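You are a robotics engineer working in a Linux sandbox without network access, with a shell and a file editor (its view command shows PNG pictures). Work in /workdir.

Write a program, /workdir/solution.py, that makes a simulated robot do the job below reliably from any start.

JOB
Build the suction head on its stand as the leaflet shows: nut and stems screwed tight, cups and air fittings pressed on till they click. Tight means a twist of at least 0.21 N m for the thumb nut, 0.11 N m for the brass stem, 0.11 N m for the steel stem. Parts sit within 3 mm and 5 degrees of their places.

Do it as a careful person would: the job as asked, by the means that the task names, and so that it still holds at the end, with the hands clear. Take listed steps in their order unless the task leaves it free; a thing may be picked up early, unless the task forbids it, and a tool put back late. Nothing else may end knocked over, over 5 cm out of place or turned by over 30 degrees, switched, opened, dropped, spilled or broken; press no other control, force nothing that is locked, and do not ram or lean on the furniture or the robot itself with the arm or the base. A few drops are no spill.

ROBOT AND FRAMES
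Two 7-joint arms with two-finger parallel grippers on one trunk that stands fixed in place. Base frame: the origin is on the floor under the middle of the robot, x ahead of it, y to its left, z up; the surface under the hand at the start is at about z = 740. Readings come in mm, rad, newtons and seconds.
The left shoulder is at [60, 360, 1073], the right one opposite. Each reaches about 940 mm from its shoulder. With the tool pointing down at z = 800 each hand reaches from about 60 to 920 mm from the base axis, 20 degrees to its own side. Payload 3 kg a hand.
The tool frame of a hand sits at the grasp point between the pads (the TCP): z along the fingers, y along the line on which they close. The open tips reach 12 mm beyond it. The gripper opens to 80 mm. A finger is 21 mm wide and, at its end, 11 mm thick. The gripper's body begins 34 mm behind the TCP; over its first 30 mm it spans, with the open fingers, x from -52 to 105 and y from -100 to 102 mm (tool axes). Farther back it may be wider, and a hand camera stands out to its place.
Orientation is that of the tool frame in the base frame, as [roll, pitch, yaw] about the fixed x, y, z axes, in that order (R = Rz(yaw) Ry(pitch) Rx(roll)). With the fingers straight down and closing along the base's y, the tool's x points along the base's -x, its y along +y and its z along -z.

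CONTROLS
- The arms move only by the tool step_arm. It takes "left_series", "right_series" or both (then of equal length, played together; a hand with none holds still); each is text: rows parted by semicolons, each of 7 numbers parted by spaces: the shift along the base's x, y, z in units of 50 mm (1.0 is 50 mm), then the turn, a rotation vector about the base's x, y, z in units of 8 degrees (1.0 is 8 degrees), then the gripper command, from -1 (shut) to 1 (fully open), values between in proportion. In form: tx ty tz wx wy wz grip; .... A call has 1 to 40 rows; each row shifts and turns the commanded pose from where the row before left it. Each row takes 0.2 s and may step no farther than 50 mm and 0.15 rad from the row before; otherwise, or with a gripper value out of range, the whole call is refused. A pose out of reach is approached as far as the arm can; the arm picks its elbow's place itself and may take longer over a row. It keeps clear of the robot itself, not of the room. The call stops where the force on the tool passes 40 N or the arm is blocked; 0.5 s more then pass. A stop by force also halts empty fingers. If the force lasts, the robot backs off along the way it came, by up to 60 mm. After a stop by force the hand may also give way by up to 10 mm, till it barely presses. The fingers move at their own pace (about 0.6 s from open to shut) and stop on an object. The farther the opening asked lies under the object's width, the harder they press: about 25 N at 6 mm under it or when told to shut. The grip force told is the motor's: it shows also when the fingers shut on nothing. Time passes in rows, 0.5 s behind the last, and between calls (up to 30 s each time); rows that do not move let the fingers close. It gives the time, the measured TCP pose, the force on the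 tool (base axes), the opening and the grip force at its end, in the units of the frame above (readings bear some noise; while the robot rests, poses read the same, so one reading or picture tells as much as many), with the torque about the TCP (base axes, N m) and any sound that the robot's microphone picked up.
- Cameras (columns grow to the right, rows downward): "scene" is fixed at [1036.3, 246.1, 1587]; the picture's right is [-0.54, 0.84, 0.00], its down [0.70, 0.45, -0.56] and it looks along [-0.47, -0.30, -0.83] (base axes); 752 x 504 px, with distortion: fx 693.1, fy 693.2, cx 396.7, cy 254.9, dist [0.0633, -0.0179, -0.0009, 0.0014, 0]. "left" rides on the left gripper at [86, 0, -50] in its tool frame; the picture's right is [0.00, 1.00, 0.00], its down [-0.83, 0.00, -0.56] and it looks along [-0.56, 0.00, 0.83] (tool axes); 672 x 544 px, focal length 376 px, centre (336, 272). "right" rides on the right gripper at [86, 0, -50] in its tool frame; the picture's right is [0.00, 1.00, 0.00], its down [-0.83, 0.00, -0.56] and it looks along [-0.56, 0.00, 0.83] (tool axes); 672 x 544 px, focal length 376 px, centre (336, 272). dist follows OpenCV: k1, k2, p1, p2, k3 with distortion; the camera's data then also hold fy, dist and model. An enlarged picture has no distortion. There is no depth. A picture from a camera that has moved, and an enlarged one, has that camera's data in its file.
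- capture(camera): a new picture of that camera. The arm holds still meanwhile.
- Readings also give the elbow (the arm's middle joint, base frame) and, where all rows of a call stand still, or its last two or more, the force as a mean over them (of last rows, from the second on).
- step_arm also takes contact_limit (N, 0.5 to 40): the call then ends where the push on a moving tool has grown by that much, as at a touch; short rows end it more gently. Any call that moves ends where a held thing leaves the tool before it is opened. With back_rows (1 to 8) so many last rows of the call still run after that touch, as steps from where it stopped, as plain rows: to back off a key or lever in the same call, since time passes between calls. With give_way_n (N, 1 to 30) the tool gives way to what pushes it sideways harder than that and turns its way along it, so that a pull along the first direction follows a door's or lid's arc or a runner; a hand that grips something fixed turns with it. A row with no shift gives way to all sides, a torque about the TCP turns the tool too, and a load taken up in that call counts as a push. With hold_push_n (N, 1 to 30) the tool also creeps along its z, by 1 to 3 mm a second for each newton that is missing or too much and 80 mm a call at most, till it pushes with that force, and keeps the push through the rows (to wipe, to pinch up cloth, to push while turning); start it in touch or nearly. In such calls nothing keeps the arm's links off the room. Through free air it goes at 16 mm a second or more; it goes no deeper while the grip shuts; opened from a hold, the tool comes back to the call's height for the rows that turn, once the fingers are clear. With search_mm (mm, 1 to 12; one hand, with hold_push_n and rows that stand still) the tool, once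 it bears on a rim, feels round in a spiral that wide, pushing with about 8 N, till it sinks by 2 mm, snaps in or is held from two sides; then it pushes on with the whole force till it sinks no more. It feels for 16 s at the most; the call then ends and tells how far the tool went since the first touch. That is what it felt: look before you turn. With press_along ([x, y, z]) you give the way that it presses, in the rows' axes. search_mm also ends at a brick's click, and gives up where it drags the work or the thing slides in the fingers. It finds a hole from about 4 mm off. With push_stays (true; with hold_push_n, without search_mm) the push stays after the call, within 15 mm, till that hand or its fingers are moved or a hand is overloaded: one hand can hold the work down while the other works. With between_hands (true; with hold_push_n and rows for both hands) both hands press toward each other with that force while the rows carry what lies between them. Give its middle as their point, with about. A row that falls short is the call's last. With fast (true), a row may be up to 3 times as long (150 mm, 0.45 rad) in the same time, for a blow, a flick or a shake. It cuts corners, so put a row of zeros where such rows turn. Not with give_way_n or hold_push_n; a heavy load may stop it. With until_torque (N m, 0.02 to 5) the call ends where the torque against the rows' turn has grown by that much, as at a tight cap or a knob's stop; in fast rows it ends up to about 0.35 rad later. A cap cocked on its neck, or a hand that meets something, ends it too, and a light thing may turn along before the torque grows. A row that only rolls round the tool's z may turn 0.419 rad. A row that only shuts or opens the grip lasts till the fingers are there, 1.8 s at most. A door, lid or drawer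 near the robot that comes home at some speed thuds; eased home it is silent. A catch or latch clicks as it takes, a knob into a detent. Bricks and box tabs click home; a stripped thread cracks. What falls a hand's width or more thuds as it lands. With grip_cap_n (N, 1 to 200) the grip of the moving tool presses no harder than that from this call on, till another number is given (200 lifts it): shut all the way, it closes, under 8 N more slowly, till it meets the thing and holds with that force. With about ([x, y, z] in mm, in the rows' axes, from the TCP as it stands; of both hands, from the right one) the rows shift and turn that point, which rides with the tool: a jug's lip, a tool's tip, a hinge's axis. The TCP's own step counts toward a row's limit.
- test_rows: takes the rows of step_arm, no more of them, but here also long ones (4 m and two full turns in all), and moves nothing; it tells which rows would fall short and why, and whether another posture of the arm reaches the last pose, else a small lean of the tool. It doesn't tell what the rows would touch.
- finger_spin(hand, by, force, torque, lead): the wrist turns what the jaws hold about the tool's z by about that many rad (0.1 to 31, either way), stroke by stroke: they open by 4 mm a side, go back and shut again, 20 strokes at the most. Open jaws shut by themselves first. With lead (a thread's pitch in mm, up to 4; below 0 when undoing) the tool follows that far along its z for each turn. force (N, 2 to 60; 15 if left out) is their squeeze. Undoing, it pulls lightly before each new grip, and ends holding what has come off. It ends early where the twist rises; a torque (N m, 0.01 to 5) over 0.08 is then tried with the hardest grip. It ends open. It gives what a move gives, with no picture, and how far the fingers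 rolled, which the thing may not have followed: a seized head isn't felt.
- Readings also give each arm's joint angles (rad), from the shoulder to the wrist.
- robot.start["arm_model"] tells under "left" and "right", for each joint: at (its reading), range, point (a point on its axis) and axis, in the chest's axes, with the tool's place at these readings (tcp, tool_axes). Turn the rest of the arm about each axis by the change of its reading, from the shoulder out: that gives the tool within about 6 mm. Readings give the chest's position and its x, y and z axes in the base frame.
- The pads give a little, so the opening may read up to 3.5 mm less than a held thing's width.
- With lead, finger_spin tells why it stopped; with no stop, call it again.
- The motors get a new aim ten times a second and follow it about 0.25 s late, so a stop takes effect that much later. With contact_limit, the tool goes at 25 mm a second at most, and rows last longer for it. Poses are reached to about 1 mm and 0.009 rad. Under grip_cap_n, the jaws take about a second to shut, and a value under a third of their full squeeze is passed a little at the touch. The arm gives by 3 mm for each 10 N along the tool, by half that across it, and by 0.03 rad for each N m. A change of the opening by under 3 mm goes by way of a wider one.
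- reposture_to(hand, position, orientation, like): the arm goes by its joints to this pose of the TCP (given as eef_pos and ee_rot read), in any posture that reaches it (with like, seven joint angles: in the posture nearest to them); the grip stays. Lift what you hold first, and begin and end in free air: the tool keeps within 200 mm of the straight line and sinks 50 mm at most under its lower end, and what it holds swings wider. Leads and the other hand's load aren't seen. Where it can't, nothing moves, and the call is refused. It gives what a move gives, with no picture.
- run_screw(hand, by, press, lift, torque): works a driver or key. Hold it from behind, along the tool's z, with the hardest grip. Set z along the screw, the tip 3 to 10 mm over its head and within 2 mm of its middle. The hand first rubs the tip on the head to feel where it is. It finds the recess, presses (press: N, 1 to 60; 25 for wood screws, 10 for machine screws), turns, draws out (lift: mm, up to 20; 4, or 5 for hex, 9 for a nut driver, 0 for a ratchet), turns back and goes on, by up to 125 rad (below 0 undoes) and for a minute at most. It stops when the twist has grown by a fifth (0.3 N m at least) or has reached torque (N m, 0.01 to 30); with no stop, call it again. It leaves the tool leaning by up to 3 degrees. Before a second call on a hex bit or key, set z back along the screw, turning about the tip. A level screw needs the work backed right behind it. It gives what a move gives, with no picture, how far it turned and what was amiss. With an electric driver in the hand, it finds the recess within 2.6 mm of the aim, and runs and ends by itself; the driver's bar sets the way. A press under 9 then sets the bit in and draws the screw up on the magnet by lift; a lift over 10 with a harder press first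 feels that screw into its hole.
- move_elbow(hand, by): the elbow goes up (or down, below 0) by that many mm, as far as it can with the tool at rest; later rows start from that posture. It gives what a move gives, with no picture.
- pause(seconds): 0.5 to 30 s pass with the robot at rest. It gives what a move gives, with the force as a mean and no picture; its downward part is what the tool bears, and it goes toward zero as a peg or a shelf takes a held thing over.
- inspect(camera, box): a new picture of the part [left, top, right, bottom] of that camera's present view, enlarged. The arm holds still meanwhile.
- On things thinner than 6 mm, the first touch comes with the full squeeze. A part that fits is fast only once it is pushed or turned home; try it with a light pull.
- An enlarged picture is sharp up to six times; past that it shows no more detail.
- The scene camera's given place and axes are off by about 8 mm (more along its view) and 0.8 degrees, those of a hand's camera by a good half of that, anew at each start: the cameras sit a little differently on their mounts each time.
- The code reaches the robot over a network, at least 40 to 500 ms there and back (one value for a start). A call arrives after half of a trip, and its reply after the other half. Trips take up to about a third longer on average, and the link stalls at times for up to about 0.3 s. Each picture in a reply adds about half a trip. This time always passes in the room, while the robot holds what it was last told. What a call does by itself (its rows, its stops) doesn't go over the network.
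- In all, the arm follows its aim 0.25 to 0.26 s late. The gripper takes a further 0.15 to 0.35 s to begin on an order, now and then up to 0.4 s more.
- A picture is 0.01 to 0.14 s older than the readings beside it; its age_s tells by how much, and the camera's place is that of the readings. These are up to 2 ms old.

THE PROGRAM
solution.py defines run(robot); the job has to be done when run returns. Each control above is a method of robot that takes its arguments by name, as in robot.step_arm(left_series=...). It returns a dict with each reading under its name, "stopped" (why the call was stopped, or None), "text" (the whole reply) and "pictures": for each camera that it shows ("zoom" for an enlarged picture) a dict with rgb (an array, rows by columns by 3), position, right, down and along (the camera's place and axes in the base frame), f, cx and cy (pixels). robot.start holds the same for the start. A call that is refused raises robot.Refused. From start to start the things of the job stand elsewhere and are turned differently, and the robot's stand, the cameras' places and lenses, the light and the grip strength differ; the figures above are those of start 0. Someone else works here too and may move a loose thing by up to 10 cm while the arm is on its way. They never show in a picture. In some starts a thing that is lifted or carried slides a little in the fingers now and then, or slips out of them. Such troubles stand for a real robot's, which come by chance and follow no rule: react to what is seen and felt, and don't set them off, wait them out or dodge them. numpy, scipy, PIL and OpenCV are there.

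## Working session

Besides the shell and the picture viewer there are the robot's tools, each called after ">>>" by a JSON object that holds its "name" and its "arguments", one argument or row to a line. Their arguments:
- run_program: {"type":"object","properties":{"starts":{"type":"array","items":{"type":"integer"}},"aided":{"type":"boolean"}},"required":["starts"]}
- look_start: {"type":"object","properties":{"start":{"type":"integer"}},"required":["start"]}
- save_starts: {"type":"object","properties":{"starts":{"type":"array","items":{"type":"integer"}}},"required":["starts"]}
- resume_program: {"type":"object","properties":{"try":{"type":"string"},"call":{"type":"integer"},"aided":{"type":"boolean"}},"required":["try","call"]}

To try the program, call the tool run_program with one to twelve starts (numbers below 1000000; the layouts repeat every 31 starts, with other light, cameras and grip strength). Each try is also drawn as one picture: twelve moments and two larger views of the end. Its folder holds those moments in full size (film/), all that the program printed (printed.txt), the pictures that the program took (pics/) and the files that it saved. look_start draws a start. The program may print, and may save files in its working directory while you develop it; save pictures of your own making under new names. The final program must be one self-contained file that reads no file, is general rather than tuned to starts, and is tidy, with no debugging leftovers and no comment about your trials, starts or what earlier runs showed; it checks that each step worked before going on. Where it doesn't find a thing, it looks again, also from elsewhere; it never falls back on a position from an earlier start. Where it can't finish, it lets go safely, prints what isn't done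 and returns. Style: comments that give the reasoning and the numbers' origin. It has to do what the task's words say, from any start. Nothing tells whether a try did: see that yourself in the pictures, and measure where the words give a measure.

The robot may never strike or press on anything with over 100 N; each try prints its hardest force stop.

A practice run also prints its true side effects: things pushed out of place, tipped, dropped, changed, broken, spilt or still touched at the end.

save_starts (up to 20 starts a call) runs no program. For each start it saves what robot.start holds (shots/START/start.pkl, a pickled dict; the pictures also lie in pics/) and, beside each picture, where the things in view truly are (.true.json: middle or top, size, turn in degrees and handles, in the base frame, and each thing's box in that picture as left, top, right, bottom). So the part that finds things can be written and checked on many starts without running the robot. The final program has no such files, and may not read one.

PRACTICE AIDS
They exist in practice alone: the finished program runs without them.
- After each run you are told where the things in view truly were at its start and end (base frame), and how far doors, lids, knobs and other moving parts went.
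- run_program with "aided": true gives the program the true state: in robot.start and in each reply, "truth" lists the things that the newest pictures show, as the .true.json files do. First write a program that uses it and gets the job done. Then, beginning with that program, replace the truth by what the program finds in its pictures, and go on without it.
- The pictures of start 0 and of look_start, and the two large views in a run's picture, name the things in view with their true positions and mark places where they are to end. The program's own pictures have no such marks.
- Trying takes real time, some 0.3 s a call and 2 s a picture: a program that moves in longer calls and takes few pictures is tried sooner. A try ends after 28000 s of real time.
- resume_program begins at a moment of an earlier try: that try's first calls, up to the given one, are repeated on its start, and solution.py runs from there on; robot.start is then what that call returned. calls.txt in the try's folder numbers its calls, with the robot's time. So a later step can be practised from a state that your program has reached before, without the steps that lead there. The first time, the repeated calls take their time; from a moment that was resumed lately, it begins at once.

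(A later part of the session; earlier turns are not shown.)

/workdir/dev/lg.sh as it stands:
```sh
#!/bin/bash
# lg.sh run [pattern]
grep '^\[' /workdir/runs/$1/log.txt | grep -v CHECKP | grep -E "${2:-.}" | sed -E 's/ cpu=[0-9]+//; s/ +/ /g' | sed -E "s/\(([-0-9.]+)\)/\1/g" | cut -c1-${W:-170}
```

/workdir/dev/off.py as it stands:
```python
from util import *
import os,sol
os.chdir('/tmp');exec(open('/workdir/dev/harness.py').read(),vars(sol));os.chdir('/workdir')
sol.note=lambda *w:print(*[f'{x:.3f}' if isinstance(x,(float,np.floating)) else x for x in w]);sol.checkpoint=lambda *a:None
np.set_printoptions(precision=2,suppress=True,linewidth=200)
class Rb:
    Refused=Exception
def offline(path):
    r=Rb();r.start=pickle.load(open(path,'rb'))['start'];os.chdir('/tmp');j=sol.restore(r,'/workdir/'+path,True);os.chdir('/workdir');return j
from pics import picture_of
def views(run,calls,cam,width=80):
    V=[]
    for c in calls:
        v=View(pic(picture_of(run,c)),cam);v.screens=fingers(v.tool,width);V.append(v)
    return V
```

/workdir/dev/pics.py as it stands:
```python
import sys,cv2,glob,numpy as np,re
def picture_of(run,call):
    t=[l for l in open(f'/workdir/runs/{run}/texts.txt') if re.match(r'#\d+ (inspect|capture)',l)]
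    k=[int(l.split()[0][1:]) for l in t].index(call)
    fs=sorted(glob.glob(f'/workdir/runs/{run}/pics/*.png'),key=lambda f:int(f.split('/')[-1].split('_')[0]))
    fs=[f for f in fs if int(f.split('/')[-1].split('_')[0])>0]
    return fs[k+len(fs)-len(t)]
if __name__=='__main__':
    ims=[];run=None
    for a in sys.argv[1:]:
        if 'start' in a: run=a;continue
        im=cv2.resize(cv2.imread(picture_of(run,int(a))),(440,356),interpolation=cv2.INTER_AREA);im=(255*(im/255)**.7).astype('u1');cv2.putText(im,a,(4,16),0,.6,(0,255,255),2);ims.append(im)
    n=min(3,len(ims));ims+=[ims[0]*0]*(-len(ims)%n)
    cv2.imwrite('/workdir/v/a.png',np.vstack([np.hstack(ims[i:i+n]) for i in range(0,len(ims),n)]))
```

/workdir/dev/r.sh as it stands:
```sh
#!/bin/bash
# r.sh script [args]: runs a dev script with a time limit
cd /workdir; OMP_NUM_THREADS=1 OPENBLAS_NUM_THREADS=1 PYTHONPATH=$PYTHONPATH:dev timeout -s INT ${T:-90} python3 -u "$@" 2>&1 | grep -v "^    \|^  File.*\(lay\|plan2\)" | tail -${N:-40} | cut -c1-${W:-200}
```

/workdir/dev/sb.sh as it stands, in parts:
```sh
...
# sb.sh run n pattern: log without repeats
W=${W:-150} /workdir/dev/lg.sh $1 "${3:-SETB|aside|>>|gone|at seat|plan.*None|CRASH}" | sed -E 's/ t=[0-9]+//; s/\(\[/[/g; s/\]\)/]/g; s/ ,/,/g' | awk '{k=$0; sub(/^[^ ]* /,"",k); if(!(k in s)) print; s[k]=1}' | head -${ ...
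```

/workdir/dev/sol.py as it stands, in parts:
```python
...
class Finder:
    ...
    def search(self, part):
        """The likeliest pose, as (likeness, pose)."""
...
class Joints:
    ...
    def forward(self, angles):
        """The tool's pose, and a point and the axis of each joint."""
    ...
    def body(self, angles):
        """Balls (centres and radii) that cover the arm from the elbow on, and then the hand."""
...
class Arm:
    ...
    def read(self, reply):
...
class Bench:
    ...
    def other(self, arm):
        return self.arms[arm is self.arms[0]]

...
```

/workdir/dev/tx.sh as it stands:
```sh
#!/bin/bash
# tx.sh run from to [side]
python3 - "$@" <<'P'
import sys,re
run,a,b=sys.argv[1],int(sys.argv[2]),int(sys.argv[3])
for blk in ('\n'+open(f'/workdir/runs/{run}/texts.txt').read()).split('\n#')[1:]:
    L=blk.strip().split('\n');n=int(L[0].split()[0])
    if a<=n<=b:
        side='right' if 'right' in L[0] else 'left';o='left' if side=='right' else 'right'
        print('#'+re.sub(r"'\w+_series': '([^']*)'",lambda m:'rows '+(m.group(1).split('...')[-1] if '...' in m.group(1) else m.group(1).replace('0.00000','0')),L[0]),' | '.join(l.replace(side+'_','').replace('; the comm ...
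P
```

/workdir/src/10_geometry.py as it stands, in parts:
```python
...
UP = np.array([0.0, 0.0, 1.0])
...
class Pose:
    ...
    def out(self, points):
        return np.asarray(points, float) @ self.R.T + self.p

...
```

```bash
cd /workdir; for r in runs/03[67]_*; do W=260 dev/lg.sh ${r:5} "plan outer air fitting \(|lower outer|SETB.*outer" | sed -E 's/ t=[0-9]+//; s/(plan|lower) outer air fitting//; s/[][(),]//g' | awk -v r=${r:14} '/left|right/&&!/SETB/{printf "\n%s %s %s c%s ax%s off%s z%s op%s |",r,$1,$2,$3,$6,$8,$10,$15;next} /SETB/{printf " FAIL";next} {printf " z=%s",$4}'; done; echo; sed -n 1,113p src/20_shapes.py
```

```text
 FAIL FAIL FAIL FAIL FAIL FAIL
48 319 'left' c7.9 ax-0.58 off8. z23.4 op17.6 | z=0.6
49 338 'right' c8.04 ax-0.58 off8. z23.4 op17.6 | FAIL FAIL
49 361 'right' c8.3 ax-0.5 off6. z27.6 op17.6 | FAIL FAIL FAIL FAIL FAIL
51 255 'left' c7.91 ax-0.58 off8. z23.4 op17.6 |
51 256 'left' c7.91 ax-0.58 off8. z23.4 op17.6 |
51 257 'left' c7.91 ax-0.58 off8. z23.4 op17.6 |
51 258 'left' c7.91 ax-0.58 off8. z23.4 op17.6 |
51 259 'left' c7.91 ax-0.58 off8. z23.4 op17.6 |
51 260 'left' c7.91 ax-0.58 off8. z23.4 op17.6 |
51 261 'left' c7.91 ax-0.58 off8. z23.4 op17.6 |
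51 262 'left' c7.91 ax-0.58 off8. z23.4 op17.6 |
51 263 'left' c7.91 ax-0.58 off8. z23.4 op17.6 |
51 264 'left' c7.91 ax-0.58 off8. z23.4 op17.6 |
51 265 'left' c7.91 ax-0.58 off8. z23.4 op17.6 |
51 266 'left' c7.91 ax-0.58 off8. z23.4 op17.6 | FAIL FAIL FAIL FAIL FAIL FAIL FAIL
53 262 'left' c7.48 ax-0.58 off8. z23.4 op17.6 |
53 263 'left' c7.48 ax-0.58 off8. z23.4 op17.6 |
53 265 'left' c7.48 ax-0.58 off8. z23.4 op17.6 |
53 267 'left' c7.48 ax-0.58 off8. z23.4 op17.6 |
53 269 'left' c7.48 ax-0.58 off8. z23.4 op17.6 |
53 271 'left' c7.48 ax-0.58 off8. z23.4 op17.6 |
53 273 'left' c7.48 ax-0.58 off8. z23.4 op17.6 |
53 275 'left' c7.48 ax-0.58 off8. z23.4 op17.6 |
53 277 'left' c7.48 ax-0.58 off8. z23.4 op17.6 |
53 279 'left' c7.48 ax-0.58 off8. z23.4 op17.6 |
53 281 'left' c7.48 ax-0.58 off8. z23.4 op17.6 |
53 283 'left' c7.48 ax-0.58 off8. z23.4 op17.6 |
55 345 'left' c7.92 ax-0.58 off8. z23.4 op17.6 | z=-0.57 FAIL
59 280 'left' c7.49 ax-0.58 off8. z23.4 op17.6 | FAIL
59 293 'left' c7.52 ax-0.58 off8. z23.4 op17.6 | z=0.27
78 278 'left' c8.21 ax-0.66 off11. z23.6 op17.6 | z=8.4 FAIL
78 302 'left' c8.21 ax-0.66 off11. z23.6 op17.6 | z=10. FAIL
78 326 'left' c8.21 ax-0.66 off11. z23.6 op17.6 | z=0.01 FAIL
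80 394 'right' c8.23 ax-0.58 off8. z23.4 op17.6 | z=0.9 FAIL
80 419 'right' c8.25 ax-0.58 off8. z23.4 op17.6 | z=0.9 FAIL
80 442 'right' c8.45 ax-0.58 off8. z23.4 op17.6 | z=0.2 FAIL
80 465 'right' c8.25 ax-0.58 off8. z23.4 op17.6 | z=1. FAIL
80 488 'right' c8.25 ax-0.58 off8. z23.4 op17.6 | z=1.2 FAIL
80 511 'right' c8.25 ax-0.58 off8. z23.4 op17.6 | z=9.2
81 325 'right' c7.58 ax-0.5 off6. z27.6 op17.6 | z=0.06
82 324 'left' c7.91 ax-0.58 off8. z23.4 op17.6 | z=0.43 FAIL
82 347 'left' c7.49 ax-0.58 off8. z23.4 op17.6 | z=-0.2
83 424 'right' c8.85 ax-0.5 off6. z27.6 op17.6 | z=0.1
84 273 'left' c7.5 ax-0.58 off8. z23.4 op17.6 |
84 274 'left' c7.53 ax-0.58 off8. z23.4 op17.6 |
84 275 'left' c7.55 ax-0.5 off6. z27.6 op17.6 |
84 276 'left' c7.56 ax-0.58 off8. z23.4 op17.6 |
84 277 'left' c7.6 ax-0.58 off8. z23.4 op17.6 |
84 278 'left' c7.65 ax-0.58 off8. z23.4 op17.6 |
84 279 'right' c8.81 ax-0.5 off6. z27.6 op17.6 | z=-0.29
85 331 'right' c9.75 ax-0.58 off8. z27.4 op17.6 | z=7.8
87 293 'left' c7.62 ax-0.58 off8. z23.4 op17.6 | z=9.6
89 282 'left' c8.8 ax-0.66 off11. z23.6 op17.6 | z=10.6 FAIL
89 307 'left' c7.56 ax-0.58 off8. z23.4 op17.6 | z=0. FAIL
89 330 'left' c7.49 ax-0.58 off8. z23.4 op17.6 | z=0.9 FAIL
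89 353 'left' c7.49 ax-0.58 off8. z23.4 op17.6 | z=1.4
92 370 'left' c7.78 ax-0.58 off8. z23.4 op17.6 | z=7.01
# ---------------------------------------------------------------------------
# The things of the job, as measured on the things themselves. z = 0 is each one's foot.
# ---------------------------------------------------------------------------

def one_colour(colour, outline, **options):
    return Lathe([(r, h, colour) for r, h in outline], **options)


def both_faces(height, holes):
    return [(r, x, y, z) for r, x, y in holes for z in (0, height)]


def stem_shape(colour, thread, knurl, barb):
    """Thread, knurled body, spring, collar and the barb that takes a cup."""
    return Shape([Lathe([(0, 0, colour), (thread, 0, colour), (thread, 7.7, colour), (knurl, 7.7, colour),
                         (knurl, 30.2, colour), (5.0, 30.2, "any"), (5.0, 46.2, colour), (7.4, 46.2, colour),
                         (7.4, 52.7, colour), (barb, 52.7, colour), (barb, 58.0, colour),
                         (barb - 1.3, 60.3, colour), (0, 60.3)], smooth=(5, 6, 10))], spacing=3)


def cup_shape(colour, neck, fold, waist, lip, floor):
    """Neck, one fold of bellows, and the lip with its hollow."""
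    return Shape([one_colour(colour, [(0, 0), (neck, 0), (neck, 11.3), (fold, 15.3), (waist, 19.5), (lip, 24.7),
                                      (lip, 25.6), (lip - 1, 25.6), (floor, 20.2), (0, 20.2)], smooth=(5, 7, 8))],
                 [(2.0, 0, 0, 20.2), (neck - 4, 0, 0, 0)], spacing=3)


def arm_outline():
    """Round a hub of radius 27 and, 166 mm on, a tip of radius 14."""
    side = np.arccos((27 - 14) / 166)
    return ([(level(a) * 14)[:2] + (166, 0) for a in np.linspace(-side, side, 11)]
            + [(level(a) * 27)[:2] for a in np.linspace(side, 2 * np.pi - side, 19)])


PIN_RADIUS = 18.0  # the stand's pins, the flange's dowels and their holes all lie on this circle
SEAT_TOP = 30.0
STAND = Shape([
    box(-53.7, 198.9, -44.8, 44.8, 0, 9.6, "slate"),
    one_colour("orange", [(0, 9.6), (31.85, 9.6), (31.85, SEAT_TOP - 1.2), (30.4, SEAT_TOP), (0, SEAT_TOP)]),
    peg(2.95, SEAT_TOP, 38, (PIN_RADIUS, 0)), peg(2.95, SEAT_TOP, 38, (-PIN_RADIUS, 0)),
    box(134.8, 158.4, -11.9, 11.9, 9.6, 61.8, "pale")],
    [(1.95, x, y, 14.3) for x in (-42.3, 187.5) for y in (-33, 33)], spacing=7)
TRAY_TOP = 16.0
TRAY_ON_BENCH = Pose([219.6, 139.9, 0])  # the tray is bolted down beside the stand
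WALL = 590.0  # the wall behind the bench, along the stand's y
TRAY = Shape([box(-87.2, 87.2, -55, 55, 0, TRAY_TOP, "grey"),
              peg(1.8, TRAY_TOP, 24, (-60, -30), 1), peg(1.8, TRAY_TOP, 24, (0, -30), 1),
              peg(4.3, TRAY_TOP, 20, (-30, 0), 0.8), peg(4.3, TRAY_TOP, 20, (30, 0), 0.8)],
             [(7, -60, 30, TRAY_TOP), (5.2, 0, 30, TRAY_TOP), (5.2, 60, 30, TRAY_TOP), (5.2, 60, -30, TRAY_TOP)],
             spacing=7)
FLANGE = Shape([one_colour("blue", [(0, 0), (27.9, 0), (27.9, 17.8), (0, 17.8)]), peg(3.9, 17.8, 64, (0, 0)),
                peg(2.5, 17.8, 42, (0, PIN_RADIUS), 2), peg(2.5, 17.8, 42, (0, -PIN_RADIUS), 2)],
               [(3.3, x, 0, 0) for x in (-PIN_RADIUS, PIN_RADIUS)])
SPACER = Shape([one_colour("black", [(0, 0), (25.9, 0), (25.9, 13.8), (0, 13.8)])],
               both_faces(13.8, [(4.5, 0, 0), (3.0, 0, PIN_RADIUS), (3.0, 0, -PIN_RADIUS)]))
# The tool arm is 10 mm thick; the edges that show are those under its chamfers.
ARM = Shape([Slab(arm_outline(), 0, 9.5, "pale")],
            both_faces(9.5, [(4.5, 0, 0), (3.0, 0, PIN_RADIUS), (3.0, 0, -PIN_RADIUS),
                             (4.5, 52, 0), (6.3, 90, 0), (4.5, 128, 0), (4.5, 166, 0)]), spacing=5)
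WASHER = Shape([one_colour("steel", [(0, 0), (15.9, 0), (15.9, 7.7), (0, 7.7)])],
               both_faces(7.7, [(4.6, 0, 0)]), spacing=3)
NUT = Shape([one_colour("red", [(0, 0), (10, 0), (10, 7), (14.6, 7), (14.6, 19), (0, 19)])],
            both_faces(19, [(4.2, 0, 0)]), spacing=3)
BRASS_STEM = stem_shape("brass", 5.8, 10.8, 3.9)
STEEL_STEM = stem_shape("steel", 3.8, 8.8, 2.9)
BLACK_CUP = cup_shape("black", 8.0, 14.3, 9.3, 16.9, 4.0)
ORANGE_CUP = cup_shape("orange", 7.0, 10.0, 6.5, 11.9, 5.5)
FITTING = Shape([Lathe([(0, 0, "brass"), (3.9, 0, "brass"), (3.9, 8, "black"), (6.8, 8, "black"),
                        (6.8, 25, "black"), (4.4, 25, "any"), (4.4, 27.1, "blue"), (6.9, 27.1, "blue"),
                        (6.9, 29.1, "blue"), (0, 29.1)], smooth=(5, 6))], [(3.0, 0, 0, 29.1)], spacing=2.5)
# The leaflet's board leans back from its lower edge (the x axis) over a foot that lies on the mat.
LEAFLET = Shape([Moved(box(-210, 210, 0, 297, -3, 0, "pale"), Pose(R=turn([np.radians(63), 0, 0]))),
                 box(-210, 210, 6, 193, 0, 1, "any")], spacing=12)

# The hand in the tool frame, as seen and as felt with a pin: boxes (x0, x1, y0, y1, z0, z1) and a rim round each.
# A finger is drawn with its pad's face at y = 0. The body bulges in two balls; the last three are its plug and camera.
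FINGER_BOXES = [(-10.5, 10.5, 0, 12.5, 4, 12, 0), (-10.5, 10.5, 0, 16.5, -5.5, 4, 0),
                (-10.5, 10.5, 5, 21, -23, -5.5, 0), (-10.5, 10.5, 11, 31, -34, -23, 0)]
BODY_BOXES = [(-31.5, 31.5, -102, 102, -134, -34.3, 0), (0, 0, 51, 51, -86, -86, 54), (0, 0, 0, 0, -215, -130, 48),
              (-52, -31, -16, 16, -80, -41.5, 0), (31, 80, -10, 10, -96, -66, 0), (76, 110, -13, 13, -81, -44, 0)]
FINGER = Shape([box(*corners[:6]) for corners in FINGER_BOXES], spacing=8)
LENS = Pose([86, 0, -50], [[0, -0.8266, -0.5628], [1, 0, 0], [0, -0.5628, 0.8266]])


def fingers(tool, width):
    return [Thing(FINGER, tool @ upright([0, side * width / 2, 0], np.pi * (side < 0))) for side in (1, -1)]


class Hand:
    """The hand's room at one opening. It is the same on both sides of its xz plane, so one side stands for both."""

    def __init__(self, width):
        boxes = np.array(BODY_BOXES + FINGER_BOXES, np.float32)
        spans, self.rims = boxes[:, :6].reshape(-1, 3, 2), boxes[:, 6]
        spans[len(BODY_BOXES):, 1] += width / 2
        self.centres, self.halves = spans.mean(2), (spans[..., 1] - spans[..., 0]) / 2

    def gap(self, tool, points, most):
        """From the nearest of the points, told up to the given distance."""
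        local = tool.into(points).astype(np.float32)
        local[:, 1] = np.abs(local[:, 1])
        local = local[(local[:, 2] < 12 + most) & (local[:, 1] < 105 + most) & (np.abs(local[:, 0] - 29) < 82 + most)]
        x, y, z = (np.abs(local[:, k] - self.centres[:, k, None]) - self.halves[:, k, None] for k in range(3))
        outside = np.sqrt(np.maximum(x, 0) ** 2 + np.maximum(y, 0) ** 2 + np.maximum(z, 0) ** 2)
        inside = np.minimum(np.maximum(np.maximum(x, y), z), 0)
        return float((outside + inside - self.rims[:, None]).min(initial=most))

    def lowest(self, tool, fingers_only=False):
        up = tool.R[2] * [1, -np.sign(tool.R[2, 1]), 1]
        heights = self.centres @ up - self.halves @ np.abs(up) - self.rims
        return tool.p[2] + float(heights[len(BODY_BOXES) * fingers_only:].min())
```

```bash
cd /workdir; grep -A22 "^#27[34] " runs/037_start84/texts.txt | grep -v "^right\|chest\|moment\|finger_f" | cut -c1-330; W=260 dev/lg.sh 037_start84 | awk -F'[[ ]' '$2>=273 && $2<=305' | cut -c1-150 | grep -v "plan"; awk 'NR>=1215 && NR<=1264' runs/037_start87/texts.txt | grep "^#\|left_eef\|left_contact\|stopped" | cut -c1-200
```

```text
#273 step_arm {'left_series': '0.00000 0.00000 0.19481 -0.00000 -0.00000 0.00000 -0.31000; ...x6', 'contact_limit': 15}
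time_s: 863.7
left_eef_pos: [586.7, 0.1, 878.4]
left_ee_rot: [-3.141, -0.3, 3.136]
left_contact_force: [-0.2, 0.0, 0.6]
left_gripper_width: 28.1
left_joint angles: [0.443, 0.644, 0.138, 1.614, 0.08, 1.145, 0.517]
left_elbow: [282.5, 239.2, 1274.9]
left joints allow a turn about the tool's z of: [4.712, -1.745]
#274 step_arm {'left_series': '0.00000 0.00000 0.50999 -0.00000 -0.00000 0.00000 -0.31000; ...x29'}
time_s: 893.0
left_eef_pos: [351.7, -221.6, 934.3]
left_ee_rot: [2.831, -0.731, 1.004]
left_contact_force: [-0.3, -0.5, -0.4]
left_gripper_width: 28.1
left_joint angles: [1.044, 0.628, 0.318, 1.607, -0.941, 1.389, -0.518]
left_elbow: [163.7, 132.7, 1280.5]
left hand out of reach, approached as far as the arm can: row 22 (row 22: the arm would meet the other arm; short by 18.0 mm and 0.122 rad)
left joints allow a turn about the tool's z of: [3.142, -0.524]
#275 step_arm {'left_series': '-0.12095 -0.11184 -0.32775 0.28698 -0.01827 -0.64293 -0.3100...x8'}
[274 t=893] SETBACK the left hand fell short
[275 t=920] SETBACK the left hand fell short
[276 t=946] SETBACK the left hand fell short
[277 t=971] SETBACK the left hand fell short
[278 t=998] SETBACK the left hand fell short
[279 t=1024] SETBACK the left hand fell short
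[292 t=1083] calibrated right 0.788 [635.34 0.13 739.79] 3.141 [0.09 0.28 0.32] [-4.71 6.01 4.85]
[293 t=1095] elbow [ 0.53 0.79 -0.17 1.46 0.65 1.17 0.89] True None
[295 t=1105] unwound [ 0.46 -0.07 0.23 2.23 -1.16 1.21 -1.09] [ 555.9 -147.1 1110.3] None
[297 t=1109] sight outer air fitting [ 0.21 -0.46 0. ] -0.000 0.917 0.330
[300 t=1115] width 13.400 13.600 [ 0.19 -1.2 0.71] 200
[302 t=1120] elbow [ 0.5 0.18 0.39 2.87 -1.42 1.13 -0.11] True None
[304 t=1126] unwound [ 0.89 0.52 0.15 1.35 -0.63 2.19 -0.62] [ 446. 16.5 1109.9] None
#93 step_arm {'left_series': '-0.00500 0.00307 0.00000 0.00000 0.00000 0.00000 0.47953; 0....x4', 'contact_limit': 3}
left_eef_pos: [726.3, 8.7, 752.0]
left_contact_force: [-0.6, 0.5, 2.0]
#94 step_arm {'left_series': '0.00000 0.00000 0.00000 0.00000 0.00000 0.00000 -1.00000', 'grip_cap_n': 200}
left_eef_pos: [726.6, 9.4, 752.9]
left_contact_force: [-2.2, 0.6, 3.7]
stopped in row 1 (left hand): the force on the tool passed its limit at 40 N (the readings are from after the stop); the commanded pose is now the measured one
#95 step_arm {'left_series': '0.00000 0.00000 0.02000 -0.00000 -0.00000 -0.00000 -1.00000'}
```

```bash
cd /workdir; cat > dev/f12.py <<'E'
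from off import *
import re,glob
for run in sorted(glob.glob('runs/03[67]_*')):
    T=open(run+'/texts.txt').read()
    if 'meet the other arm' not in T: continue
    f=sorted(glob.glob(run+'/state_*.pkl'))[0];j=offline(f);b=j.bench
    for blk in T.split('\n#'):
        if 'meet the other arm' in blk:
            B=[]
            for a in b.arms:
                q=np.array(eval(re.search(a.name+r'_joint angles: (.*)',blk)[1]));B.append(a.joints.body(q))
            d=np.linalg.norm(B[0][0][:,None]-B[1][0],axis=2)-B[0][1][:,None]-B[1][1]
            i,k=np.unravel_index(d.argmin(),d.shape)
            print(run[5:],blk.split()[0],round(d.min()),i,k,B[0][0][i],B[1][0][k],re.search(r'right_eef_pos: (.*)',blk)[1],re.search(r'short by [\d.]+',blk)[0])
E
dev/r.sh dev/f12.py
```

```text
036_start53 263 89 9 20 [ 350.26 -282.92 1172.71] [ 476.49 -363.13 1314.88] [541.6, -363.2, 1240.1] short by 18.0
036_start53 265 91 9 20 [ 349.56 -283.05 1172.24] [ 476.66 -363.13 1315.71] [541.7, -363.1, 1240.1] short by 28.0
036_start53 267 91 9 20 [ 349.56 -283.05 1172.24] [ 476.66 -363.13 1315.71] [541.7, -363.1, 1240.1] short by 27.0
036_start53 269 91 9 20 [ 349.56 -283.05 1172.24] [ 476.66 -363.13 1315.71] [541.7, -363.1, 1240.1] short by 29.0
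036_start53 271 90 9 20 [ 350.26 -282.92 1172.71] [ 476.66 -363.13 1315.71] [541.7, -363.1, 1240.1] short by 30.0
036_start53 273 91 9 20 [ 349.56 -283.05 1172.24] [ 476.66 -363.13 1315.71] [541.7, -363.1, 1240.1] short by 28.0
036_start53 275 90 9 20 [ 350.26 -282.92 1172.71] [ 476.66 -363.13 1315.71] [541.7, -363.1, 1240.1] short by 28.0
036_start53 277 91 9 20 [ 349.56 -283.05 1172.24] [ 476.66 -363.13 1315.71] [541.7, -363.1, 1240.1] short by 27.0
036_start53 279 91 9 20 [ 349.56 -283.05 1172.24] [ 476.66 -363.13 1315.71] [541.7, -363.1, 1240.1] short by 29.0
036_start53 281 91 9 20 [ 349.56 -283.05 1172.24] [ 476.66 -363.13 1315.71] [541.7, -363.1, 1240.1] short by 27.0
036_start53 283 91 9 20 [ 349.56 -283.05 1172.24] [ 476.66 -363.13 1315.71] [541.7, -363.1, 1240.1] short by 30.0
036_start53 285 91 9 20 [ 349.56 -283.05 1172.24] [ 476.66 -363.13 1315.71] [541.7, -363.1, 1240.1] short by 29.0
037_start84 274 126 9 20 [ 307.91 -249.28 1175.37] [ 474.82 -358.99 1313.39] [539.9, -358.5, 1237.9] short by 18.0
037_start84 275 154 9 20 [ 287.54 -259.88 1143.94] [ 474.82 -358.99 1313.39] [539.9, -358.5, 1237.8] short by 6.0
037_start84 276 153 9 20 [ 287.79 -262.   1143.79] [ 474.82 -358.99 1313.39] [539.9, -358.5, 1237.9] short by 23.0
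037_start84 277 154 9 20 [ 287.58 -261.81 1143.01] [ 474.82 -358.99 1313.39] [539.8, -358.4, 1237.9] short by 11.0
037_start84 278 154 9 20 [ 287.58 -261.81 1143.01] [ 474.82 -358.99 1313.39] [539.9, -358.4, 1237.9] short by 9.0
037_start84 279 154 9 20 [ 287.58 -261.81 1143.01] [ 474.82 -358.99 1313.39] [539.9, -358.4, 1237.9] short by 6.0
037_start88 342 134 7 13 [ 113.1  -121.95 1206.03] [  65.12 -281.28 1395.47] [539.9, -360.8, 1239.9] short by 3.0
```

```bash
cd /workdir; cat > dev/f12.py <<'E'
from off import *
import re,glob
for run,calls in (('036_start53',('263','265')),('037_start84',('274','275','277')),('037_start88',('342',))):
    run='runs/'+run;T=open(run+'/texts.txt').read()
    f=sorted(glob.glob(run+'/state_*.pkl'))[0];j=offline(f);b=j.bench
    for blk in T.split('\n#'):
        if blk.split()[0] in calls:
            P=[]
            for a in b.arms:
                q=np.array(eval(re.search(a.name+r'_joint angles: (.*)',blk)[1]));t,pts,ax=a.joints.forward(q)
                P.append(np.array([pts[0]-UP*333,pts[1],pts[2],pts[3],pts[4],pts[6],t.out([0,0,-100]),t.p]))
            seg=lambda p:np.array([p[i]+(p[i+1]-p[i])*np.linspace(0,1,20)[:,None] for i in range(len(p)-1)])
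            A,B=map(seg,P);d=np.linalg.norm(A[:,None,:,None]-B[None,:,None,:],axis=-1).min((2,3))
            idx=np.dstack(np.unravel_index(np.argsort(d.ravel()),d.shape))[0][:5]
            print(run[5:],blk.split()[0],[(int(i),int(k),round(d[i,k])) for i,k in idx],np.round(P[0][4]),np.round(P[1][3:5]).tolist())
E
dev/r.sh dev/f12.py
```

```text
036_start53 263 [(4, 1, 235), (3, 1, 235), (3, 0, 236), (4, 0, 236), (5, 0, 268)] [ 262. -256. 1134.] [[64.0, -360.0, 1400.0], [453.0, -363.0, 1447.0]]
036_start53 265 [(4, 1, 235), (3, 1, 235), (3, 0, 235), (4, 0, 235), (5, 0, 267)] [ 261. -256. 1134.] [[64.0, -360.0, 1400.0], [453.0, -363.0, 1448.0]]
037_start84 274 [(4, 1, 224), (4, 0, 224), (3, 0, 224), (3, 1, 224), (6, 0, 253)] [ 228. -221. 1122.] [[62.0, -359.0, 1400.0], [452.0, -359.0, 1445.0]]
037_start84 275 [(4, 1, 207), (4, 0, 207), (3, 0, 207), (3, 1, 207), (5, 0, 238)] [ 213. -221. 1089.] [[62.0, -359.0, 1400.0], [452.0, -359.0, 1445.0]]
037_start84 277 [(4, 1, 205), (4, 0, 205), (3, 0, 205), (3, 1, 205), (6, 0, 236)] [ 212. -224. 1089.] [[62.0, -359.0, 1400.0], [452.0, -359.0, 1445.0]]
037_start88 342 [(6, 0, 218), (5, 0, 218), (4, 0, 218), (6, 1, 220), (5, 1, 220)] [ 209. -149. 1159.] [[62.0, -341.0, 1399.0], [452.0, -356.0, 1447.0]]
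```

```bash
cd /workdir; cat > dev/f12.py <<'E'
from off import *
import re,glob
# gap of the arm's balls to the other arm's column, at refusals and at the poses reached
ok=[];bad=[]
for run in sorted(glob.glob('runs/03[67]_*')):
    T=open(run+'/texts.txt').read()
    f=sorted(glob.glob(run+'/state_*.pkl'))[0];j=offline(f);b=j.bench
    for blk in T.split('\n#'):
        for a in b.arms:
            m=re.search(a.name+r'_joint angles: (.*)',blk)
            if not m or a.name+'_series' not in blk.split('\n')[0]: continue
            c,r,n=a.joints.body(np.array(eval(m[1])));s=b.other(a).joints.shoulder+UP*np.array([160,0,-150,-300])[:,None]
            d=np.linalg.norm(c[:,None]-s,axis=2)-r[:,None]
            (bad if 'would meet' in blk else ok).append((round(d.min()),d.min(0).round().tolist(),int(d.min(1).argmin()),run[5:],blk.split()[0],re.findall(r'would meet [\w ]*',blk)[:1]))
for x in sorted(bad)[::2]: print('bad',x)
for x in sorted(ok)[:8]: print(x)
E
dev/r.sh dev/f12.py
```

```text
bad (74, [150.0, 74.0, 146.0, 240.0], 16, '037_start84', '276', ['would meet the other arm'])
bad (74, [151.0, 74.0, 145.0, 240.0], 16, '037_start84', '278', ['would meet the other arm'])
bad (75, [151.0, 75.0, 146.0, 242.0], 16, '037_start84', '275', ['would meet the other arm'])
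bad (103, [146.0, 103.0, 130.0, 232.0], 17, '037_start88', '342', ['would meet the other arm'])
bad (118, [165.0, 118.0, 187.0, 258.0], 6, '036_start53', '267', ['would meet the other arm'])
bad (118, [165.0, 118.0, 187.0, 258.0], 6, '036_start53', '273', ['would meet the other arm'])
bad (118, [165.0, 118.0, 187.0, 258.0], 6, '036_start53', '279', ['would meet the other arm'])
bad (118, [165.0, 118.0, 187.0, 258.0], 6, '036_start53', '283', ['would meet the other arm'])
bad (119, [165.0, 119.0, 188.0, 258.0], 6, '036_start53', '263', ['would meet the other arm'])
bad (119, [165.0, 119.0, 188.0, 258.0], 6, '036_start53', '275', ['would meet the other arm'])
(89, [139.0, 89.0, 118.0, 219.0], 17, '036_start49', '532', [])
(90, [105.0, 90.0, 117.0, 219.0], 17, '036_start49', '391', [])
(90, [127.0, 90.0, 121.0, 222.0], 17, '037_start91', '595', [])
(90, [129.0, 90.0, 121.0, 222.0], 17, '037_start91', '758', [])
(90, [137.0, 90.0, 121.0, 222.0], 17, '037_start91', '512', [])
(91, [129.0, 91.0, 123.0, 223.0], 17, '037_start91', '173', [])
(92, [141.0, 92.0, 119.0, 220.0], 17, '037_start88', '215', [])
(101, [155.0, 101.0, 132.0, 236.0], 18, '037_start91', '169', [])
```

```bash
cd /workdir; for s in 92 78; do W=170 dev/lg.sh 037_start$s "head|centred|at seat" | tail -14; done; for s in 80 81 82 83 84 85 87 89; do W=170 dev/lg.sh 037_start$s "head" | tail -2 | tr '\n' ' '; echo; done;  W=170 dev/lg.sh 037_start92 "head|lower|search|press|spin" | sed -n 3,22p | cut -c1-110
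```

```text
[328 t=946] head [ 0.27 -0.35 0. ] 0.028 0.027 0.982
[343 t=971] head [ 0.34 -0.94 0. ] 0.027 0.026 0.844
[365 t=1015] head [-0.35 -0.69 0. ] 0.026 0.018 1.000
[379 t=1071] head [-0.2 -0.66 0. ] 0.018 0.019 0.960
[388 t=1096] head [ 0.52 -0.07 0. ] 0.019 0.011 0.973
[391 t=1102] centred [0.09 0.2 0.21] [-0.06 -0.29 0.44] 22.300
[396 t=1107] head [ 0.59 -0.09 0. ] 0.011 0.011 0.989
[399 t=1114] centred [-0.71 -0.8 0.21] [ 0.01 -0.14 -0.01] 22.500
[404 t=1119] head [ 0.4 0.02 -0. ] 0.011 0.011 0.979
[407 t=1125] centred [0.49 0.4 0.51] [-0.2 0.2 0.43] 22.300
[415 t=1138] at seat? black cup [ 0.3 -0.24 -1.1 ] 0.000 0.933 0.676
[415 t=1138] at seat? orange cup [ 0.09 -0.51 0.5 ] -0.000 0.967 0.696
[415 t=1138] at seat? inner air fitting [ 0.36 -0.22 0.09] 0.000 0.945 0.565
[415 t=1138] at seat? outer air fitting [ 0.22 -0.57 1.52] -0.000 0.918 0.566
[273 t=920] head [-0.56 0.2 0. ] 0.018 0.014 0.879
[287 t=976] head [-0.25 0.1 -0. ] 0.014 0.014 0.927
[311 t=1055] head [-0.1 -0.18 -0. ] 0.014 0.033 0.936
[335 t=1134] head [0.62 0.5 0. ] 0.033 0.012 0.952
[342 t=1151] head [-1.77 -1.22 0. ] 0.012 -0.041 0.295
[345 t=1158] centred [ 0.76 -0.7 -0.56] [-0.12 -0.1 0.58] 22.100
[350 t=1163] head [-1.47 -1.41 0. ] 0.012 -0.052 0.411
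[353 t=1170] centred [-0.34 -0.3 0.14] [ 0.17 -0.31 -0.06] 22.100
[358 t=1175] head [-1.94 -1.56 -0. ] 0.012 -0.052 0.398
[361 t=1182] centred [0.26 0.3 0.24] [ 0.15 -0.18 0.07] 22.500
[369 t=1196] at seat? black cup [-0.76 0.86 -1.27] 0.000 0.965 0.642
[369 t=1196] at seat? orange cup [-1.43 1.67 -0.97] 0.000 0.937 0.688
[369 t=1196] at seat? inner air fitting [-0.46 0.51 0.2 ] 0.000 0.919 0.532
[369 t=1196] at seat? outer air fitting [-1.19 1.34 0.17] 0.000 0.893 0.633
[528 t=1705] head [ 0.49 0.58 -0. ] 0.001 0.009 0.932 [536 t=1717] head [ 0.21 0.43 -0. ] 0.009 0.000 0.959 
[341 t=1171] head [ 0.61 -0.71 -0. ] -0.015 0.011 0.829 [349 t=1186] head [ 0.25 -0.3 -0. ] 0.011 -0.005 0.957 
[363 t=1104] head [0.42 0.26 0. ] 0.013 0.012 0.924 [371 t=1115] head [0.15 0.43 0. ] 0.012 -0.000 0.946 
[453 t=1438] head [ 0.59 -0.76 0. ] -0.001 0.017 0.945 [461 t=1449] head [ 0.4 -0.36 0. ] 0.017 -0.000 0.937 
[307 t=1129] head [ 0.09 -0.02 0. ] -0.005 -0.006 0.913 [314 t=1147] head [0.12 0.32 0. ] -0.006 -0.001 0.871 
[366 t=1213] head [ 0.12 -0.25 -0. ] 0.045 0.045 0.947 [374 t=1227] head [-0.08 0.23 0. ] 0.045 0.004 0.823 
[313 t=1010] head [-1.61 -1.32 -0. ] -0.016 -0.044 0.325 [321 t=1022] head [-1.36 -1.3 0. ] -0.016 0.004 0.569 
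[369 t=1191] head [ 0.65 -0.02 0. ] -0.008 -0.014 0.984 [377 t=1203] head [ 0.38 -0.07 -0. ] -0.014 -0.003 0.929 
[28 t=37] search spacer 0.567 [721.37 124.79 738.94] 0.000
[28 t=37] search thumb nut 0.691 [828.86 -28.77 739.03] 0.000
[28 t=37] search brass stem 0.557 [659.88 -90.12 739.2 ] 0.000
[28 t=37] search orange cup 0.694 [566.95 49.93 749.6 ] 0.000
[28 t=37] search black cup 0.587 [771.56 124.09 738.63] 0.000
[28 t=37] search inner air fitting 0.489 [391.16 113.48 740.53] 0.000
[28 t=37] search outer air fitting 0.469 [592.08 121.02 740. ] 0.000
[28 t=37] search steel stem 0.524 [600.18 -61.85 739.25] 0.000
[28 t=37] search washer 0.595 [648.9 129.12 739.06] 0.000
[52 t=125] lower tool flange [-0.2 0.05 -0.5 ] [ 0.9 -0.8 -0.8] True
[56 t=129] head [-0.06 0.23 -0. ] 0.000 -0.000 0.915
[67 t=147] head [-0.27 0.03 -0. ] -0.000 -0.000 0.924
[70 t=154] lower spacer [ 1. -0.45 0.3 ] [0.1 0.5 0.2] True
[74 t=158] head [ 0.24 0.11 -0. ] -0.000 -0.000 0.892
[156 t=303] lower tool arm [0.06 0.55 5.5 ] [-1.4 0.2 -2.6] True
[161 t=311] head [ 0.14 0.21 -0. ] -0.000 -0.003 0.921
[174 t=335] head [-0.14 -0.27 0. ] -0.003 -0.001 0.949
[177 t=340] lower washer [ 0.83 -1.31 0.11] [0.1 1.3 0.2] False
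[181 t=344] head [-0.08 -0.83 0. ] -0.001 -0.003 0.886
[206 t=395] head [ 0.28 -0.63 -0. ] -0.003 -0.006 0.903
```

```bash
cd /workdir; dev/tx.sh 037_start92 380 385 | cut -c1-520; echo; dev/tx.sh 037_start87 304 309 | cut -c1-520; grep -c "heard:.*\(snap\|click\)" runs/037_*/texts.txt
```

```text
#380 step_arm {rows x10, 'contact_limit': 6} time_s: 1075.2 | eef_pos: [556.4, 38.5, 839.2] | ee_rot: [-3.135, -0.946, 1.581] | contact_force: [0.0, -0.1, 0.2] | gripper_width: 13.2 | finger_force: 23.1
#381 step_arm {rows .x6, 'contact_limit': 5} time_s: 1076.8 | eef_pos: [557.7, 38.4, 834.2] | ee_rot: [-3.133, -0.947, 1.581] | contact_force: [-0.1, 0.9, 0.9] | gripper_width: 13.2 | finger_force: 23.2 | stopped in row 5 (left hand): the force on the tool changed by as much as was asked
#382 step_arm {rows .x5, 'hold_push_n': 8, 'search_mm': 3, 'press_along': [0, 0, -1]} time_s: 1084.2 | eef_pos: [558.3, 39.6, 828.1] | ee_rot: [-3.133, -0.946, 1.578] | contact_force: [-1.8, 1.4, 1.9] | mean force: [-0.28, 0.56, 7.18] | gripper_width: 13.2 | finger_force: 23.4 | the left tool went since the first touch: [0.9, 1.5, 0.3] | stopped in row 5 (left hand): it sank and bears again, or is held from two sides
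#383 step_arm {rows .x5, 'hold_push_n': 12, 'press_along': [0, 0, -1]} time_s: 1085.8 | eef_pos: [557.8, 39.5, 827.5] | ee_rot: [-3.138, -0.946, 1.583] | contact_force: [-7.2, 3.5, 14.0] | mean force: [-6.21, 2.57, 11.55] | gripper_width: 13.3 | finger_force: 22.9 | heard: snap
#384 step_arm {rows 0 0 0 0 0 0 -0.56000, 'grip_cap_n': 200} time_s: 1087.8 | eef_pos: [558.2, 39.6, 828.4] | ee_rot: [-3.133, -0.946, 1.578] | contact_force: [0.2, 1.1, 0.0] | mean force: [-0.23, -0.16, 0.4] | gripper_width: 17.8 | finger_force: 0.0 | heard: pop
#385 step_arm {rows x7, 'contact_limit': 15} time_s: 1091.7 | eef_pos: [557.2, -30.5, 833.7] | ee_rot: [-3.133, -0.946, 1.576] | contact_force: [0.2, -0.2, -1.0] | gripper_width: 17.8 | finger_force: 0.1

#304 step_arm {rows x6, 'contact_limit': 5} time_s: 985.5 | eef_pos: [504.3, 72.4, 836.5] | ee_rot: [3.14, -0.942, 2.337] | contact_force: [1.2, 0.6, -0.9] | gripper_width: 12.8 | finger_force: 33.2 | stops so far: 1, the hardest at 40 N | stopped in row 3 (left hand): the force on the tool changed by as much as was asked
#305 step_arm {rows .x5, 'hold_push_n': 8, 'search_mm': 3, 'press_along': [0, 0, -1]} time_s: 994.3 | eef_pos: [504.8, 69.1, 827.9] | ee_rot: [3.12, -0.942, 2.382] | contact_force: [0.9, 2.5, 1.6] | mean force: [-0.17, -0.46, 7.14] | gripper_width: 12.8 | finger_force: 32.9 | the left tool went since the first touch: [0.6, -2.9, 0.3] | stops so far: 1, the hardest at 40 N | stopped in row 5 (left hand): it sank and bears again, or is held from two sides
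#306 step_arm {rows .x5, 'hold_push_n': 12, 'press_along': [0, 0, -1]} time_s: 996.0 | eef_pos: [504.9, 69.2, 827.4] | ee_rot: [3.124, -0.944, 2.379] | contact_force: [-2.3, 3.2, 11.8] | mean force: [-1.21, 3.17, 10.75] | gripper_width: 12.9 | finger_force: 33.2 | stops so far: 1, the hardest at 40 N
#307 step_arm {rows .x5, 'hold_push_n': 20, 'press_along': [0, 0, -1]} time_s: 997.7 | eef_pos: [505.0, 69.1, 827.3] | ee_rot: [3.126, -0.946, 2.377] | contact_force: [-3.5, 4.5, 18.5] | mean force: [-3.34, 4.75, 18.71] | gripper_width: 12.9 | finger_force: 33.1 | stops so far: 1, the hardest at 40 N
#308 step_arm {rows .x5, 'hold_push_n': 30, 'press_along': [0, 0, -1]} time_s: 999.4 | eef_pos: [505.1, 69.0, 827.2] | ee_rot: [3.129, -0.946, 2.375] | contact_force: [-4.1, 6.8, 31.5] | mean force: [-4.17, 5.36, 28.81] | gripper_width: 12.9 | finger_force: 32.5 | heard: snap | stops so far: 1, the hardest at 40 N
#309 step_arm {rows 0 0 0 0 0 0 -0.56000, 'grip_cap_n': 200} time_s: 1002.0 | eef_pos: [505.3, 69.1, 827.8] | ee_rot: [3.128, -0.946, 2.376] | contact_force: [0.2, 0.5, 0.5] | mean force: [0.11, 0.32, 1.17] | gripper_width: 17.7 | finger_force: 0.2 | heard: pop | stops so far: 1, the hardest at 40 N
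runs/037_start78/texts.txt:4
runs/037_start80/texts.txt:4
runs/037_start81/texts.txt:4
runs/037_start82/texts.txt:4
runs/037_start83/texts.txt:4
runs/037_start84/texts.txt:4
runs/037_start85/texts.txt:4
runs/037_start87/texts.txt:4
runs/037_start88/texts.txt:0
runs/037_start89/texts.txt:4
runs/037_start91/texts.txt:0
runs/037_start92/texts.txt:3
```

```bash
cd /workdir; python3 - <<'E'
import re,glob
for f in sorted(glob.glob('runs/0[23]*/texts.txt')):
    o=[]
    for blk in open(f).read().split('\n#'):
        m=re.search(r'heard: (.*)',blk)
        if m: o.append(blk.split()[0]+':'+m[1][:30])
    if 'pop' in ' '.join(o) or '037' in f: print(f[5:16],*o)
E
W=170 dev/lg.sh 037_start92 "lower|search \[|press|plan" | tail -16 | cut -c1-150
```

```text
037_start78 246:snap 261:snap 276:snap 337:snap
037_start80 248:snap 265:snap 281:snap 523:snap
037_start81 264:snap 308:snap 323:snap 336:snap
037_start82 291:snap 307:snap 322:snap 358:snap
037_start83 392:snap 407:snap 422:snap 448:snap
037_start84 241:snap 256:snap 271:snap 309:snap
037_start85 299:snap 314:snap 329:snap 356:snap
037_start87 261:snap 276:snap 291:snap 308:snap 309:pop
037_start88
037_start89 248:snap 265:snap 280:snap 364:snap
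037_start91
037_start92 331:snap 368:snap 383:snap 384:pop
[276 t=746] plan steel stem ('right', 0.0, ([ 0., 0., -1.]), 0, ([ 0. , 0. , 31.5]), (31.6, ([ 0., 0., 50.])), (31.6, ([ 0., 0., 50.])))
[289 t=766] lower steel stem [0.22 0.64 3.42] [-0.4 -0.8 0. ] True
[314 t=916] plan black cup ('left', 0.41, ([ 0., 0., -1.]), 0, ([ 0., 0., 25.]), (47.8, ([ 0., 0., 50.])), (47.8, ([ 0., 0., 50.])))
[331 t=952] lower black cup [ 0.05 -0.18 -0.34] [2.6 0.8 2. ] False
[333 t=957] plan orange cup ('left', 0.01, ([ 0., 0., -1.]), 0, ([ 0., 0., 25.]), (37.8, ([ 0., 0., 50.])), (37.8, ([ 0., 0., 50.])))
[346 t=976] lower orange cup [-0.62 -0.2 7.03] [0. 0.1 1.3] True
[347 t=982] search [ 2.18 1. -0.77] [-0.58 0.03 6.71] stopped in row 5 (left hand): it sank and bears again, or is held from two sides; the commanded 
[348 t=983] press 12 [ 2.48 0.7 -1.27] [-2.73 1.85 10.4 ] 22.200 None False
[349 t=985] press 20 [ 2.58 0.2 -0.97] [-4.84 1.93 18.48] 22.200 None False
[350 t=986] press 30 [ 3.78 -1.3 -2.87] [-6.47 1.65 27.61] 22.200 None False
[355 t=995] plan inner air fitting ('left', 1.26, ([-0.3 , 0. , -0.96]), 0, ([ 3. , 0. , 25.6]), (27.6, ([ 0., 0., 50.])), (27.6, ([ 0., 0., 50.])))
[368 t=1021] lower inner air fitting [ 0.61 0.23 -0.01] [3.5 1.4 1.5] False
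[370 t=1026] plan outer air fitting ('left', 7.78, ([-0.81, 0. , -0.58]), 0, ([ 8. , 0. , 23.4]), (27.6, ([ 0., 0., 50.])), (17.6, ([ 1.47, -69.98, 12
[381 t=1077] lower outer air fitting [ 0.91 -0.88 7.01] [-0.1 0.9 0.9] True
[382 t=1084] search [1.51 0.32 0.91] [-0.28 0.56 7.18] stopped in row 5 (left hand): it sank and bears again, or is held from two sides; the commanded
[383 t=1086] press 12 [1.01 0.22 0.31] [-6.21 2.57 11.55] 13.300 None True
```

```bash
cd /workdir; for r in runs/03[67]_*; do W=170 dev/lg.sh ${r:5} "at seat" | tail -4 | sed -E 's/.*at seat\? //; s/[][]//g; s/air //' | awk -v r=${r:14} '{z=z" "$5} END{if(z)print r,z}'; done; grep -n "clicked" src/*.py | cut -c1-140
```

```text
48  -1.37 -1.08 0.07 0.06
50  2.223
53  -1.07
54  -0.76
55  -1.67 -1.39 -0.31 -0.58
59  -1. -0.84 0.23 0.5
78  -1.27 -0.97 0.2 0.17
80  -0.74 -0.46 0.58 1.23
81  -0.98 -0.74 -0.12 0.29
82  -1.83 -1.78 -0.64 -0.52
83  -0.7 -0.78 1.22 1.3
84  -0.67 -0.31 0.62 1.05
85  -1.25 -1.13 -0.21 -0.13
87  -1.35 -1.17 -0.19 1.27
89  -1.06 -0.8 0.37 0.22
91  1.46
92  -1.1 0.5 0.09 1.52
src/25_parts.py:22:        self.clicked = False  # heard since it was last lifted
src/40_arm.py:137:            self.load.clicked = True
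src/70_hands.py:163:        part.clicked = False
src/70_hands.py:234:            return 0.0 if part.clicked else arm.pose.p[2] - tool.p[2]
src/70_hands.py:284:            if not part.clicked:
src/70_hands.py:286:                note("press", push, arm.pose.p - tool.p, arm.force, arm.width, arm.stopped, part.clicked)
src/70_hands.py:287:        if not part.clicked:
src/70_hands.py:291:            part.clicked = True
src/80_job.py:114:        part.clicked &= part.pose.p[2] < seat.p[2] + 2.5
src/80_job.py:115:        if part.clicked:
src/80_job.py:127:        if arm.load and arm.load.clicked:
```

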